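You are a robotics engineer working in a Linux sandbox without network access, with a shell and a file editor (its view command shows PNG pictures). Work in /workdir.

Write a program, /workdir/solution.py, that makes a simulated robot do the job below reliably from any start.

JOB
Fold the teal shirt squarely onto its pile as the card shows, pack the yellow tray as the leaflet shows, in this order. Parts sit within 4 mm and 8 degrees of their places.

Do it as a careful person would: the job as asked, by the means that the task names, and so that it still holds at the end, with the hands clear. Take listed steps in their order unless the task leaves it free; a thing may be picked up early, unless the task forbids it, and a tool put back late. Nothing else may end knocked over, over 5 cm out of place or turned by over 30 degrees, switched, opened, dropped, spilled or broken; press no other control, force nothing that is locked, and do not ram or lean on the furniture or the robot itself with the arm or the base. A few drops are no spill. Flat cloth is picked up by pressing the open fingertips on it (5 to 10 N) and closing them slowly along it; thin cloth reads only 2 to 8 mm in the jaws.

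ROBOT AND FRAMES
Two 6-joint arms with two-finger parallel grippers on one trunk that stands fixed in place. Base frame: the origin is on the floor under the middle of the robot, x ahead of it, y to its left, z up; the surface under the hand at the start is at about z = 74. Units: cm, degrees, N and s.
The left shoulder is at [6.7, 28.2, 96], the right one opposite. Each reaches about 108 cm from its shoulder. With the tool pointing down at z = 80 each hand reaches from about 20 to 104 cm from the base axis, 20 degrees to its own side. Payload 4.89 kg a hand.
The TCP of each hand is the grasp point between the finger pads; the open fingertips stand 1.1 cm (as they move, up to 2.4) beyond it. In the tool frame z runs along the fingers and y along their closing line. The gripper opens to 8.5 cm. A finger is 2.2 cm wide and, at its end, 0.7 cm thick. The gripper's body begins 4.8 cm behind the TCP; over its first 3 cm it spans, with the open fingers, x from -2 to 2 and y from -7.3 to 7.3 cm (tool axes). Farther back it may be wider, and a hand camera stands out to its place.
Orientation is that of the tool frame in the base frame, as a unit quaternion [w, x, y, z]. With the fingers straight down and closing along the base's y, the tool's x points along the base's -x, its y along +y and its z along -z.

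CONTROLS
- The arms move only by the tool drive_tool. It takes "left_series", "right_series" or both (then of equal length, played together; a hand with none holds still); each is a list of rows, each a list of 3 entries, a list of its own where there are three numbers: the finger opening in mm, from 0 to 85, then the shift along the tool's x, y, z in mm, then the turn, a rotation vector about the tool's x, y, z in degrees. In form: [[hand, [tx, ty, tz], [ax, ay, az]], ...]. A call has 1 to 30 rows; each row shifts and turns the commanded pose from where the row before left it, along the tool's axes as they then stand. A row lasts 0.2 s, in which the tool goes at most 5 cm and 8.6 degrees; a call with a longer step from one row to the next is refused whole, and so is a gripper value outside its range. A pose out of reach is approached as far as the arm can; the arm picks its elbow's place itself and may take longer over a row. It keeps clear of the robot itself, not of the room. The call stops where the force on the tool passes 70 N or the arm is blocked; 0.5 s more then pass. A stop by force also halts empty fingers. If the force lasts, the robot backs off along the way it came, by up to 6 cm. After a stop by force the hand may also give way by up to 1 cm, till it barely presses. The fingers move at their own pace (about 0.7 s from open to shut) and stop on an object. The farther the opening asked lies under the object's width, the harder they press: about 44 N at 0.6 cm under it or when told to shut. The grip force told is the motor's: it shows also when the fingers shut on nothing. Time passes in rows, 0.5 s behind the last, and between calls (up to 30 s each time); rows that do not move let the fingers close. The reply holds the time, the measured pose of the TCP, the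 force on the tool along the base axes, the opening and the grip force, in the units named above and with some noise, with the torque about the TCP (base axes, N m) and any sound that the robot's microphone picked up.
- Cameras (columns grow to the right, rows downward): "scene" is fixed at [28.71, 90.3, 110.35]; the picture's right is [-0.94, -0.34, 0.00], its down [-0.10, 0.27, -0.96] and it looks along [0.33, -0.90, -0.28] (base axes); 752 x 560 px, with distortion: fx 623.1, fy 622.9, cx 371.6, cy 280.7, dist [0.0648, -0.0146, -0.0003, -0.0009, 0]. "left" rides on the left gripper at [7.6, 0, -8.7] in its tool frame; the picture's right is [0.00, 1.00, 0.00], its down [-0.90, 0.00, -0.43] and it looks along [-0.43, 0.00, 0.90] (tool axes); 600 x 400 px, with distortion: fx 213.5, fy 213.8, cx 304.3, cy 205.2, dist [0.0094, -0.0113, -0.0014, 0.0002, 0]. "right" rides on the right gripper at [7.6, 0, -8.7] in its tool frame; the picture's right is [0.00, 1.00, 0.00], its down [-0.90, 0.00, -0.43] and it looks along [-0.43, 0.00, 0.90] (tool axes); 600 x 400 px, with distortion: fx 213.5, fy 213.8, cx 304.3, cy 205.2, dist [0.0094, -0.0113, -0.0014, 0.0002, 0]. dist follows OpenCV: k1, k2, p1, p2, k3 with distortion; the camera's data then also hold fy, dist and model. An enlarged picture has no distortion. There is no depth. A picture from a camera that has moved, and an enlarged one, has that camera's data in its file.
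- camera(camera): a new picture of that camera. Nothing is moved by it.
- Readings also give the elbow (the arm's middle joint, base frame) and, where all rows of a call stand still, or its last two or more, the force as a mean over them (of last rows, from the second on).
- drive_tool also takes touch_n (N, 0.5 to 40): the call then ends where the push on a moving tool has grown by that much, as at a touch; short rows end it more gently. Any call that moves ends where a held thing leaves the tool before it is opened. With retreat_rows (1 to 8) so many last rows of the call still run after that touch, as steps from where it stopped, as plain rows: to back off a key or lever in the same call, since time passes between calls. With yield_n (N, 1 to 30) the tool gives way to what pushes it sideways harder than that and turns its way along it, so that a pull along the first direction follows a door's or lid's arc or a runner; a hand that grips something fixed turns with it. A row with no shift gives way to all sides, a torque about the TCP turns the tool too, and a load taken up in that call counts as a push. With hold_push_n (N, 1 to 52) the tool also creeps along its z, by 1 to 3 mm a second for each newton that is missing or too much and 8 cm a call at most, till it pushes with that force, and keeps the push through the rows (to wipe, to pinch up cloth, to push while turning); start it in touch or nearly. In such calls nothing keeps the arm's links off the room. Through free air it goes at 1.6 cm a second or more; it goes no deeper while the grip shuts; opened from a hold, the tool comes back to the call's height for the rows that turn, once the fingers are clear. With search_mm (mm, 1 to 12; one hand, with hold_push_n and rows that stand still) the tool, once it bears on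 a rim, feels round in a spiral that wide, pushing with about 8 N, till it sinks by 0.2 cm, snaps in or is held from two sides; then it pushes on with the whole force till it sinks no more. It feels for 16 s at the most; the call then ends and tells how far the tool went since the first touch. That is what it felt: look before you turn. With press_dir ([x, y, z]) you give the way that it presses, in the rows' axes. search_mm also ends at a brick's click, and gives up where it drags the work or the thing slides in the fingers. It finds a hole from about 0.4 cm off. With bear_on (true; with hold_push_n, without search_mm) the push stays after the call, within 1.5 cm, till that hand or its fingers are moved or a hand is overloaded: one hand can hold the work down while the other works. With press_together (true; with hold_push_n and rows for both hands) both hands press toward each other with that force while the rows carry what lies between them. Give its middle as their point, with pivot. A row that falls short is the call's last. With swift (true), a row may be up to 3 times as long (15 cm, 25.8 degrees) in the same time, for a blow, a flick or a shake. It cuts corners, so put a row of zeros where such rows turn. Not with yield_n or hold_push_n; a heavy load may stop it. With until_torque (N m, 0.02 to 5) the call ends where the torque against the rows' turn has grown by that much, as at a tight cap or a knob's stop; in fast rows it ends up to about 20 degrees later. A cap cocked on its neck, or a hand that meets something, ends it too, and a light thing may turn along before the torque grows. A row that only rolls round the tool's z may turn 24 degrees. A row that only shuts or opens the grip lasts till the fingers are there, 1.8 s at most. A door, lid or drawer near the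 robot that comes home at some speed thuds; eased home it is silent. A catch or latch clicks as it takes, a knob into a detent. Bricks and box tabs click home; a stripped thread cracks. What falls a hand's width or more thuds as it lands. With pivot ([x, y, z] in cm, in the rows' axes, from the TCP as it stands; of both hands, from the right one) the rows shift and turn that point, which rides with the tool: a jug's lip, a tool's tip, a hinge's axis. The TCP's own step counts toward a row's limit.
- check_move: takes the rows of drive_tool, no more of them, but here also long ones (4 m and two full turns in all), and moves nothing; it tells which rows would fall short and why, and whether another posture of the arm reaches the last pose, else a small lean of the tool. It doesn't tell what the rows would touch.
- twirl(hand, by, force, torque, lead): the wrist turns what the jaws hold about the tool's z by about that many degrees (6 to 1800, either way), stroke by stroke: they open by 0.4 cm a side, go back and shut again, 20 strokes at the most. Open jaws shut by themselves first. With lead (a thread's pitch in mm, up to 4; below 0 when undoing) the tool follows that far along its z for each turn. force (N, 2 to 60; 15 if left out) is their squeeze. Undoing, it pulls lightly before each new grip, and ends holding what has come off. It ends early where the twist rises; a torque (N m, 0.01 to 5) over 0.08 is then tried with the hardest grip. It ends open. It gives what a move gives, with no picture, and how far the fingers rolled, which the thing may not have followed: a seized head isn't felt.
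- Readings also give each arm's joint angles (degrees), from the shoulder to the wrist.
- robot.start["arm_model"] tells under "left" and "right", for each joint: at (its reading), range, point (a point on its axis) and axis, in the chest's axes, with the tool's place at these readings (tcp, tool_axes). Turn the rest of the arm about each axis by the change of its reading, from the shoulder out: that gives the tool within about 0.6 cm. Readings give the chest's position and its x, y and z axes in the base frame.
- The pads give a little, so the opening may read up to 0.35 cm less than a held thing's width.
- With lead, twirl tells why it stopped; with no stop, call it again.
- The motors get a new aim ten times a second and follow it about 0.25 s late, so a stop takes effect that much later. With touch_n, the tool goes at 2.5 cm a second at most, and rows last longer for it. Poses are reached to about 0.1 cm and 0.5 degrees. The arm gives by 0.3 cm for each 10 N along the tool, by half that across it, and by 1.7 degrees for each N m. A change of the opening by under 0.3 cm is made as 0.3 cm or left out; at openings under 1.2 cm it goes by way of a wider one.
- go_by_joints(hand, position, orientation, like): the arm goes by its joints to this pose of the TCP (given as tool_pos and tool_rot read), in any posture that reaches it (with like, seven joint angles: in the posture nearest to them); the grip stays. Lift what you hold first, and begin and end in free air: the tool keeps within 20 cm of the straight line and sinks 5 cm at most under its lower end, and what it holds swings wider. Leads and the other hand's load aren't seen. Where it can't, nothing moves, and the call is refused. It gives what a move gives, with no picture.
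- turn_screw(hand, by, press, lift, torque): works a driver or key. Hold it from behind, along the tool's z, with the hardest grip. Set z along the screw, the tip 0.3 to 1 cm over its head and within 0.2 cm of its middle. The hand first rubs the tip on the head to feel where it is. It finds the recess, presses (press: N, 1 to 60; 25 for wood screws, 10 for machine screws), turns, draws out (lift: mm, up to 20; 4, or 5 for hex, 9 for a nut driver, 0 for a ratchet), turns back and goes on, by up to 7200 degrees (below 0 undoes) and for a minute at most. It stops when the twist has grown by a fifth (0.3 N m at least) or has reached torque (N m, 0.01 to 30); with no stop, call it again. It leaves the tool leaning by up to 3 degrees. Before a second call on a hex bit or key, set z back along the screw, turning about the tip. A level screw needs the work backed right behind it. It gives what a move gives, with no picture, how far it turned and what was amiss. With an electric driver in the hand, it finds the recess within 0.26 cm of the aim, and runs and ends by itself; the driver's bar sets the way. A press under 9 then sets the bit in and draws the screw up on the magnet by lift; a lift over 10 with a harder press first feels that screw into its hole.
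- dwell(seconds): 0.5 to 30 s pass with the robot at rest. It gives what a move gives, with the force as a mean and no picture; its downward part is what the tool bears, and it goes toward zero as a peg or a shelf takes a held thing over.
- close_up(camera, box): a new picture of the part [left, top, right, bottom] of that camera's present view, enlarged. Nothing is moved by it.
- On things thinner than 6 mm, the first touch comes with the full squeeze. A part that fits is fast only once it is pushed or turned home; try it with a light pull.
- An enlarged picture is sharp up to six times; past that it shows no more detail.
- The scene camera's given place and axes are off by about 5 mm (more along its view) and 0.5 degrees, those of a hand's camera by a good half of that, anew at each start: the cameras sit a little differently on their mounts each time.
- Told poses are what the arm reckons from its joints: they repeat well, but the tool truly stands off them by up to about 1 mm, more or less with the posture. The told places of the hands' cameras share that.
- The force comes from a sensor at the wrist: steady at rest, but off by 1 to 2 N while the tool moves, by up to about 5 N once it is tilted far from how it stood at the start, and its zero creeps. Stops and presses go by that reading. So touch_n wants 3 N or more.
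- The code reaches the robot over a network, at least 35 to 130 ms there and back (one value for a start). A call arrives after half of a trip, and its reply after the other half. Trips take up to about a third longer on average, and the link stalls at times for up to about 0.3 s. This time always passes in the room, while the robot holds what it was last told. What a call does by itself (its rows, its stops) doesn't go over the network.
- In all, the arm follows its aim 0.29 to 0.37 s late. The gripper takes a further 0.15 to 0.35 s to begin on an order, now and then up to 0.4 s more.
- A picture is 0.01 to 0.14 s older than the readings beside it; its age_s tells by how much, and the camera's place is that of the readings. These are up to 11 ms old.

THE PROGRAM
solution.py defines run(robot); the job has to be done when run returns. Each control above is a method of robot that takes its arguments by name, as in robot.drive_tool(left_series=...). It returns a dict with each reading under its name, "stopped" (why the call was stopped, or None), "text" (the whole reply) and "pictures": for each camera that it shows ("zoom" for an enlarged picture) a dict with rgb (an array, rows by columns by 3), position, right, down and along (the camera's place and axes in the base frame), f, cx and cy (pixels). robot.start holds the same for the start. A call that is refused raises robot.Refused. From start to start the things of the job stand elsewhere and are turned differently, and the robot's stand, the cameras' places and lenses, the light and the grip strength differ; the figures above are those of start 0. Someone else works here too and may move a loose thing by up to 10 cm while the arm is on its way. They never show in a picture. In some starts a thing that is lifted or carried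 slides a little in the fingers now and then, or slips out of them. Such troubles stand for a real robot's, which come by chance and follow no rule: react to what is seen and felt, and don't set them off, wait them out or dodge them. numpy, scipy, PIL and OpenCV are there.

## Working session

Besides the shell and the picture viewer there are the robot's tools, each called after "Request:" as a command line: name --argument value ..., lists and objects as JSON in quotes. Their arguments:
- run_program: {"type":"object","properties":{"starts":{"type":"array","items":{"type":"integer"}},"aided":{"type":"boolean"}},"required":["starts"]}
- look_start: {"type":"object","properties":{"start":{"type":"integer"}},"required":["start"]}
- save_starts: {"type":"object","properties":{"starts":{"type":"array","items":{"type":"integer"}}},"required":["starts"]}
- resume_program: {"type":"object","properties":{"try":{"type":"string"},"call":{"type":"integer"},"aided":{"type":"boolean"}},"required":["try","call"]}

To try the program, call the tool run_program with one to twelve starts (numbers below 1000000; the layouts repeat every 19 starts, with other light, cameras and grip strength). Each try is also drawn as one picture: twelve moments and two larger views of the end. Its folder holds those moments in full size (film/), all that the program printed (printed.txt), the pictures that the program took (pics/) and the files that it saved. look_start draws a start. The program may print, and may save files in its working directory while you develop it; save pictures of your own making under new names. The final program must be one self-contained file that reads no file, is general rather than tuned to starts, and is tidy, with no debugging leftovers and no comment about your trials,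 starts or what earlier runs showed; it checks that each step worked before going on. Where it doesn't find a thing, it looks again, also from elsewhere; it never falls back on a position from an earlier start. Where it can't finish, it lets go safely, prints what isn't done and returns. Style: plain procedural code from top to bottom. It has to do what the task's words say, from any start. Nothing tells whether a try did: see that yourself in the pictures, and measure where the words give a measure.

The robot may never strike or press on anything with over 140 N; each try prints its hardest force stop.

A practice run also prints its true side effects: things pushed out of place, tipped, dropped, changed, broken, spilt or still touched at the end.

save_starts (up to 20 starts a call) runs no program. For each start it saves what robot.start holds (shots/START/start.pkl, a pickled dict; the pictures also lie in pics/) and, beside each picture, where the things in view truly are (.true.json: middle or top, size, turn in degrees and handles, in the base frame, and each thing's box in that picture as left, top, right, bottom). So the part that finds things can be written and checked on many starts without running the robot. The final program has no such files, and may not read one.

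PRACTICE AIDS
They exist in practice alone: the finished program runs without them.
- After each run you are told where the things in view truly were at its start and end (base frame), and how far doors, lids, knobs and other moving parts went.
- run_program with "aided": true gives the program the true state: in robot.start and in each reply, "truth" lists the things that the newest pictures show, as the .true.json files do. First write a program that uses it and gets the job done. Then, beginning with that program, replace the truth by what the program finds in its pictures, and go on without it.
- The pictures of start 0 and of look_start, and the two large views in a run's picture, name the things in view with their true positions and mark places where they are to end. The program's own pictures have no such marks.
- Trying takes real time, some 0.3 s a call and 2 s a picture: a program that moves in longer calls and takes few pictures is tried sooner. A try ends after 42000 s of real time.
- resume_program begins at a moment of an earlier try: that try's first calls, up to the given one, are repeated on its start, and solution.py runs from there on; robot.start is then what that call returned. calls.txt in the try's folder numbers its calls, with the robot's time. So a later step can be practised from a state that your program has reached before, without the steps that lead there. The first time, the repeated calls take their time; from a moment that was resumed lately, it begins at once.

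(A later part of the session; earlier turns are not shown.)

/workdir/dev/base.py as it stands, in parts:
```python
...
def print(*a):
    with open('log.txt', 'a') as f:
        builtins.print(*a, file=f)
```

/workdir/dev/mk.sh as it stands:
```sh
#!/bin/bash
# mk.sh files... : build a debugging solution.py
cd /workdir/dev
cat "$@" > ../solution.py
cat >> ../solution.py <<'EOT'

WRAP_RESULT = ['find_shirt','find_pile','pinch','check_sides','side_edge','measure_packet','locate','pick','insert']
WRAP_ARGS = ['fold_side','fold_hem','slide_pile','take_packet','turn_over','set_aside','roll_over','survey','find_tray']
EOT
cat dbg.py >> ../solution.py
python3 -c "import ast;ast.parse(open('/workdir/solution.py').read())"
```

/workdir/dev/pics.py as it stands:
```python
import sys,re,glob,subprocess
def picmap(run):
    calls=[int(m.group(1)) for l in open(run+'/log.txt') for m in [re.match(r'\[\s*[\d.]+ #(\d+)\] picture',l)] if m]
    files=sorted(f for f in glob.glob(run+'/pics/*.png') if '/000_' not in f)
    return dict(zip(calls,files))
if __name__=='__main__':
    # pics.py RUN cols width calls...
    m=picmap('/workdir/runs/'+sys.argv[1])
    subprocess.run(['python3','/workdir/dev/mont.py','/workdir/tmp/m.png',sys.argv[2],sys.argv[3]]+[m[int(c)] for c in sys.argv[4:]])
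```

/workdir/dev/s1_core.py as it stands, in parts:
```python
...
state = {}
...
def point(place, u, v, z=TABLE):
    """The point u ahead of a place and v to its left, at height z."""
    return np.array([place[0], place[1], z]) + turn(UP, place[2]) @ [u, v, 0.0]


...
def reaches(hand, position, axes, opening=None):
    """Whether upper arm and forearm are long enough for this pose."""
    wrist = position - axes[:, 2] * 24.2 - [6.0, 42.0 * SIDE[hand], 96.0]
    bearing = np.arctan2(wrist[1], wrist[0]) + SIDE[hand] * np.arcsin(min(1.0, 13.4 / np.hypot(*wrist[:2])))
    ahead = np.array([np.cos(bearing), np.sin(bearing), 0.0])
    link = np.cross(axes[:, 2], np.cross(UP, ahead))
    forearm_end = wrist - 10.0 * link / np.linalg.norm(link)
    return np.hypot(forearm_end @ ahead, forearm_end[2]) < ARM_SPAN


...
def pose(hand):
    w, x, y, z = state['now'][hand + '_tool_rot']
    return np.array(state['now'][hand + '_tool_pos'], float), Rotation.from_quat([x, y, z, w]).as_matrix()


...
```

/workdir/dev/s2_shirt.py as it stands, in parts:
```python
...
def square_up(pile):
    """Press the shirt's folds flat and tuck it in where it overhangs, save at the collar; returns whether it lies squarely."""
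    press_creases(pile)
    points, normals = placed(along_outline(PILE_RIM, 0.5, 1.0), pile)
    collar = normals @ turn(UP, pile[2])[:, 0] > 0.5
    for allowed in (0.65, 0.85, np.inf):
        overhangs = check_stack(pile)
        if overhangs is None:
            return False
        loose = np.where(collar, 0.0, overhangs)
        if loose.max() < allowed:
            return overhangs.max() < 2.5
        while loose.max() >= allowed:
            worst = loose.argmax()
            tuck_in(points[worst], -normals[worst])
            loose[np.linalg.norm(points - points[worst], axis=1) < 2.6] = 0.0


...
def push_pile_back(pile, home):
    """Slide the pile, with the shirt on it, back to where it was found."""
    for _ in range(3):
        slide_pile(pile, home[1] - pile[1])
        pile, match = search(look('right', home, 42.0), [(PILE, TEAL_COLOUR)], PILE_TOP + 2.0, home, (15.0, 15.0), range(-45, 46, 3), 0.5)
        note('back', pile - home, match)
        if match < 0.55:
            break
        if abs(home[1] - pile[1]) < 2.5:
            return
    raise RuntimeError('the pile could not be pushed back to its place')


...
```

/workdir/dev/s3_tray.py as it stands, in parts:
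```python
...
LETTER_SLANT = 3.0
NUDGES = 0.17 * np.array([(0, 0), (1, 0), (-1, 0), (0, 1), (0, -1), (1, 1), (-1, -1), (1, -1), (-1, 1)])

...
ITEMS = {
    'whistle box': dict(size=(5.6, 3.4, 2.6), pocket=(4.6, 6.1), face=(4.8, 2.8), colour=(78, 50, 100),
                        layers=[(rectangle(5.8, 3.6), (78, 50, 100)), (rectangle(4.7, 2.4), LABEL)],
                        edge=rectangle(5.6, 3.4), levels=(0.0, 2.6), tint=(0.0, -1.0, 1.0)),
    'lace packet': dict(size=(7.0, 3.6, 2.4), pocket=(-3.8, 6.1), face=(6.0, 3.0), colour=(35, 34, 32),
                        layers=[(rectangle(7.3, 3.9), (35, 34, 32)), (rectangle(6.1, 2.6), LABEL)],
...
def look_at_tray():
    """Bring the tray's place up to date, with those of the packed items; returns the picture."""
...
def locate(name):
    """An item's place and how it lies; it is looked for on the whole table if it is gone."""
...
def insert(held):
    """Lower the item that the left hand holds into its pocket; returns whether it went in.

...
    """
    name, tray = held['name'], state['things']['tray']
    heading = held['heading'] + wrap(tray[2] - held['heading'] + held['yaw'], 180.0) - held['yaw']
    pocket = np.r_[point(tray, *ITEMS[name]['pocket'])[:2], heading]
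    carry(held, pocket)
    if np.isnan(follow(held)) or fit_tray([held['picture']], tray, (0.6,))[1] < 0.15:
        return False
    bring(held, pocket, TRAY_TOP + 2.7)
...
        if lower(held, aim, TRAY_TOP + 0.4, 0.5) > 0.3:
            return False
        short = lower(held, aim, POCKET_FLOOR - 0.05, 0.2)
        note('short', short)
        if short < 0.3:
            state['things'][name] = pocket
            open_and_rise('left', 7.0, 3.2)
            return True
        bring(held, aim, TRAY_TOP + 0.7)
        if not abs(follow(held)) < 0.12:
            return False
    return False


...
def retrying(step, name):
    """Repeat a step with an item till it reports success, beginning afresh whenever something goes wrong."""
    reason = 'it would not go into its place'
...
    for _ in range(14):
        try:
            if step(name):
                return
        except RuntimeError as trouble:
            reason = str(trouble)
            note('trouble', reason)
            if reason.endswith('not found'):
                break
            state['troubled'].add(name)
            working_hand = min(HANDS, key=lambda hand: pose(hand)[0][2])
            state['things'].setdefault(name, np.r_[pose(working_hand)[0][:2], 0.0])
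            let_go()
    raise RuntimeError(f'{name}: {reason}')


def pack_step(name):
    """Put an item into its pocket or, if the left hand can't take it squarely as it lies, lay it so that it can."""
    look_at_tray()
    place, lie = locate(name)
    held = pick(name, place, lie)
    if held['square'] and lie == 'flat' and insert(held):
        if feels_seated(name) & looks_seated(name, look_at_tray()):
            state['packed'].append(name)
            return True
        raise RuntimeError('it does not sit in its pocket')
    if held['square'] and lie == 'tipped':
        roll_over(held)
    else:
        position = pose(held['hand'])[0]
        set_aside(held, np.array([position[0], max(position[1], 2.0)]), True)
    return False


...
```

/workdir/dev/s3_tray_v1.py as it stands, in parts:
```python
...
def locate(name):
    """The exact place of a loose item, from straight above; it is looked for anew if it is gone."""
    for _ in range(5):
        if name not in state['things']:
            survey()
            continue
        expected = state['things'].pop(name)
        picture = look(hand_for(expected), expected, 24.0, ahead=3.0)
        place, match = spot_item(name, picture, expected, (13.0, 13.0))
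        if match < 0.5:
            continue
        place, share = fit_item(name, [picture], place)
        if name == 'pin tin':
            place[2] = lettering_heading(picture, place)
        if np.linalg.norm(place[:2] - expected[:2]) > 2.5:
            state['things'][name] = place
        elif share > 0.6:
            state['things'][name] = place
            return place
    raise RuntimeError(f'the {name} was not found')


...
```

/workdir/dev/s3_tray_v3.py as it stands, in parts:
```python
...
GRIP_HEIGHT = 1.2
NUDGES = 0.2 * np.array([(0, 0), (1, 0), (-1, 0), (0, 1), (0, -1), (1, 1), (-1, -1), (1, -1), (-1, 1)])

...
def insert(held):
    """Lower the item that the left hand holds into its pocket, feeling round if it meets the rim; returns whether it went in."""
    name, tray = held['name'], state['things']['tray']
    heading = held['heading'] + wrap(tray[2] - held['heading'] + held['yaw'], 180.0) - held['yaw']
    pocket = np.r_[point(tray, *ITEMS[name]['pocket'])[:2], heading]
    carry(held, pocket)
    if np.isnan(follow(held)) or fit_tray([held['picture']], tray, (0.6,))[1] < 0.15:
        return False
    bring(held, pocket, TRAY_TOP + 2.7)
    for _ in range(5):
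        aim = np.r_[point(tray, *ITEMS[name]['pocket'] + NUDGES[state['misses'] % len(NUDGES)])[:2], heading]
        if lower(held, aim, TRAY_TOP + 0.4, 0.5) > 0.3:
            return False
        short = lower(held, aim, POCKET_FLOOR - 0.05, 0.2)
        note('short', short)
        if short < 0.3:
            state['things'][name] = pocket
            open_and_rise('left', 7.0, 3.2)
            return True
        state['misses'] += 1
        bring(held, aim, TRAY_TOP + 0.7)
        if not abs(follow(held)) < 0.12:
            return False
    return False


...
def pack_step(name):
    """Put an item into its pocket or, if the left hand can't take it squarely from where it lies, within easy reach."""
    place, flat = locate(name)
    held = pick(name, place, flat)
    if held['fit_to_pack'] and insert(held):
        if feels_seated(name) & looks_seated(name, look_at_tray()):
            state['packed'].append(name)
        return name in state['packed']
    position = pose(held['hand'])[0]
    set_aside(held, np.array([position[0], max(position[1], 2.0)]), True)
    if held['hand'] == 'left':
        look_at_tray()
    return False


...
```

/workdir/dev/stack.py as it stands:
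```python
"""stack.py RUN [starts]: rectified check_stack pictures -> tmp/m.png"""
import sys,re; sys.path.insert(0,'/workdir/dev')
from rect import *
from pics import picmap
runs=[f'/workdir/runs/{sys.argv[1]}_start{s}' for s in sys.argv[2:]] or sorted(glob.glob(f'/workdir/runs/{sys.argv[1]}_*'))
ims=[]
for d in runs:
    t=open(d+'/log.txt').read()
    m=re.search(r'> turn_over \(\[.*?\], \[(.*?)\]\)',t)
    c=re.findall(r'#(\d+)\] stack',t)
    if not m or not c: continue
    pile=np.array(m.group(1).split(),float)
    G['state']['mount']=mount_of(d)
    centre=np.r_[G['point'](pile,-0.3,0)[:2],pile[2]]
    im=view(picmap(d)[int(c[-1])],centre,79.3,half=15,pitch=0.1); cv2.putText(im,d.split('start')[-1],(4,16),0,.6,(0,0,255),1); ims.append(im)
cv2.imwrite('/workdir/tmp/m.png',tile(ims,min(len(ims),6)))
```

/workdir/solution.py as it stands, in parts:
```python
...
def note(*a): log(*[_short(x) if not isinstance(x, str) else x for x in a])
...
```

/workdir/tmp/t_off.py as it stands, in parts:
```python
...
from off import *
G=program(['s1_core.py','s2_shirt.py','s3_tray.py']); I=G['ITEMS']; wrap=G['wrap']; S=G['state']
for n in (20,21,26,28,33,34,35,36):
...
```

```bash
cd /workdir; grep RIM runs/039_start291/log.txt | cut -c14-200
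```

```text
RIM whistle box (0.3, 0) short 0.42 dF [ 0.61 -0.04  0.1 ] dT [ 0.38 10.19 -1.  ] rest [ 0.39 -0.09 -0.3 ] [2.37 5.6  0.  ]
 RIM lace packet (0.3, 0) short 0.42 dF [ 0.19 -0.05  0.7 ] dT [-1.26  3.38  0.  ] rest [0.17 0.27 0.3 ] [-1.72  1.43  1.  ]
 RIM swim cap box (0.3, 0) short 0.45 dF [ 0.07 -0.12  0.9 ] dT [-1.26  3.38  0.  ] rest [0.22 0.05 0.4 ] [1.2  0.75 0.  ]
 RIM pin tin (0.3, 0) short 0.92 dF [-0.58  0.14  0.1 ] dT [-2.06 -8.76 -1.  ] rest [-0.12 -0.07  0.5 ] [ 0.29 -3.15  0.  ]
 RIM pin tin (0, 0.3) short 0.89 dF [-0.15  0.24 -0.3 ] dT [-3.61 -2.23  0.  ] rest [-0.13  0.34 -0.2 ] [-4.58 -2.01  0.  ]
 RIM wristband (0.3, 0) short 0.89 dF [-0.49  0.11  1.  ] dT [ 0.06 -4.12 -1.  ] rest [-0.39  0.09  0.7 ] [ 0.52 -2.18 -1.  ]
 RIM wristband (0, 0.3) short 0.40 dF [-0.36 -0.22  1.5 ] dT [-3.15 -0.29  1.  ] rest [-0.02 -0.1   0.6 ] [1.43 1.72 1.  ]
 RIM sock roll (0.3, 0) short 0.07 dF [-0.12 -0.49  0.4 ] dT [ 5.37 -3.34  0.  ] rest [-0.16 -0.68  1.3 ] [ 6.81 -1.63  1.  ]
 RIM sock roll (0, 0.3) short 0.90 dF [-0.07 -0.29  0.8 ] dT [ 3.89 -0.93  0.  ] rest [ 0.15 -0.24  0.5 ] [2.88 3.42 0.  ]
 RIM sock roll (-0.3, 0) short 0.03 dF [-0.44  0.31  0.6 ] dT [ 0.54 -6.3   0.  ] rest [-0.53 -0.08  0.4 ] [ 2.49 -6.77  1.  ]
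 RIM sock roll (0, -0.3) short 0.01 dF [0.07 0.7  1.7 ] dT [-4.59 -1.98  3.  ] rest [0.31 0.44 1.6 ] [-7.12  8.91  3.  ]
 RIM sock roll (0.25, 0.25) short 0.85 dF [-0.12 -0.07  0.9 ] dT [1.21 0.74 1.  ] rest [ 0.25 -0.26  0.9 ] [4.32 5.13 0.  ]
 RIM sock roll (-0.25, 0.25) short 0.87 dF [-0.26 -0.25  0.5 ] dT [ 2.22 -3.62  1.  ] rest [-0.19 -0.37  0.4 ] [ 5.13 -4.32  1.  ]
```

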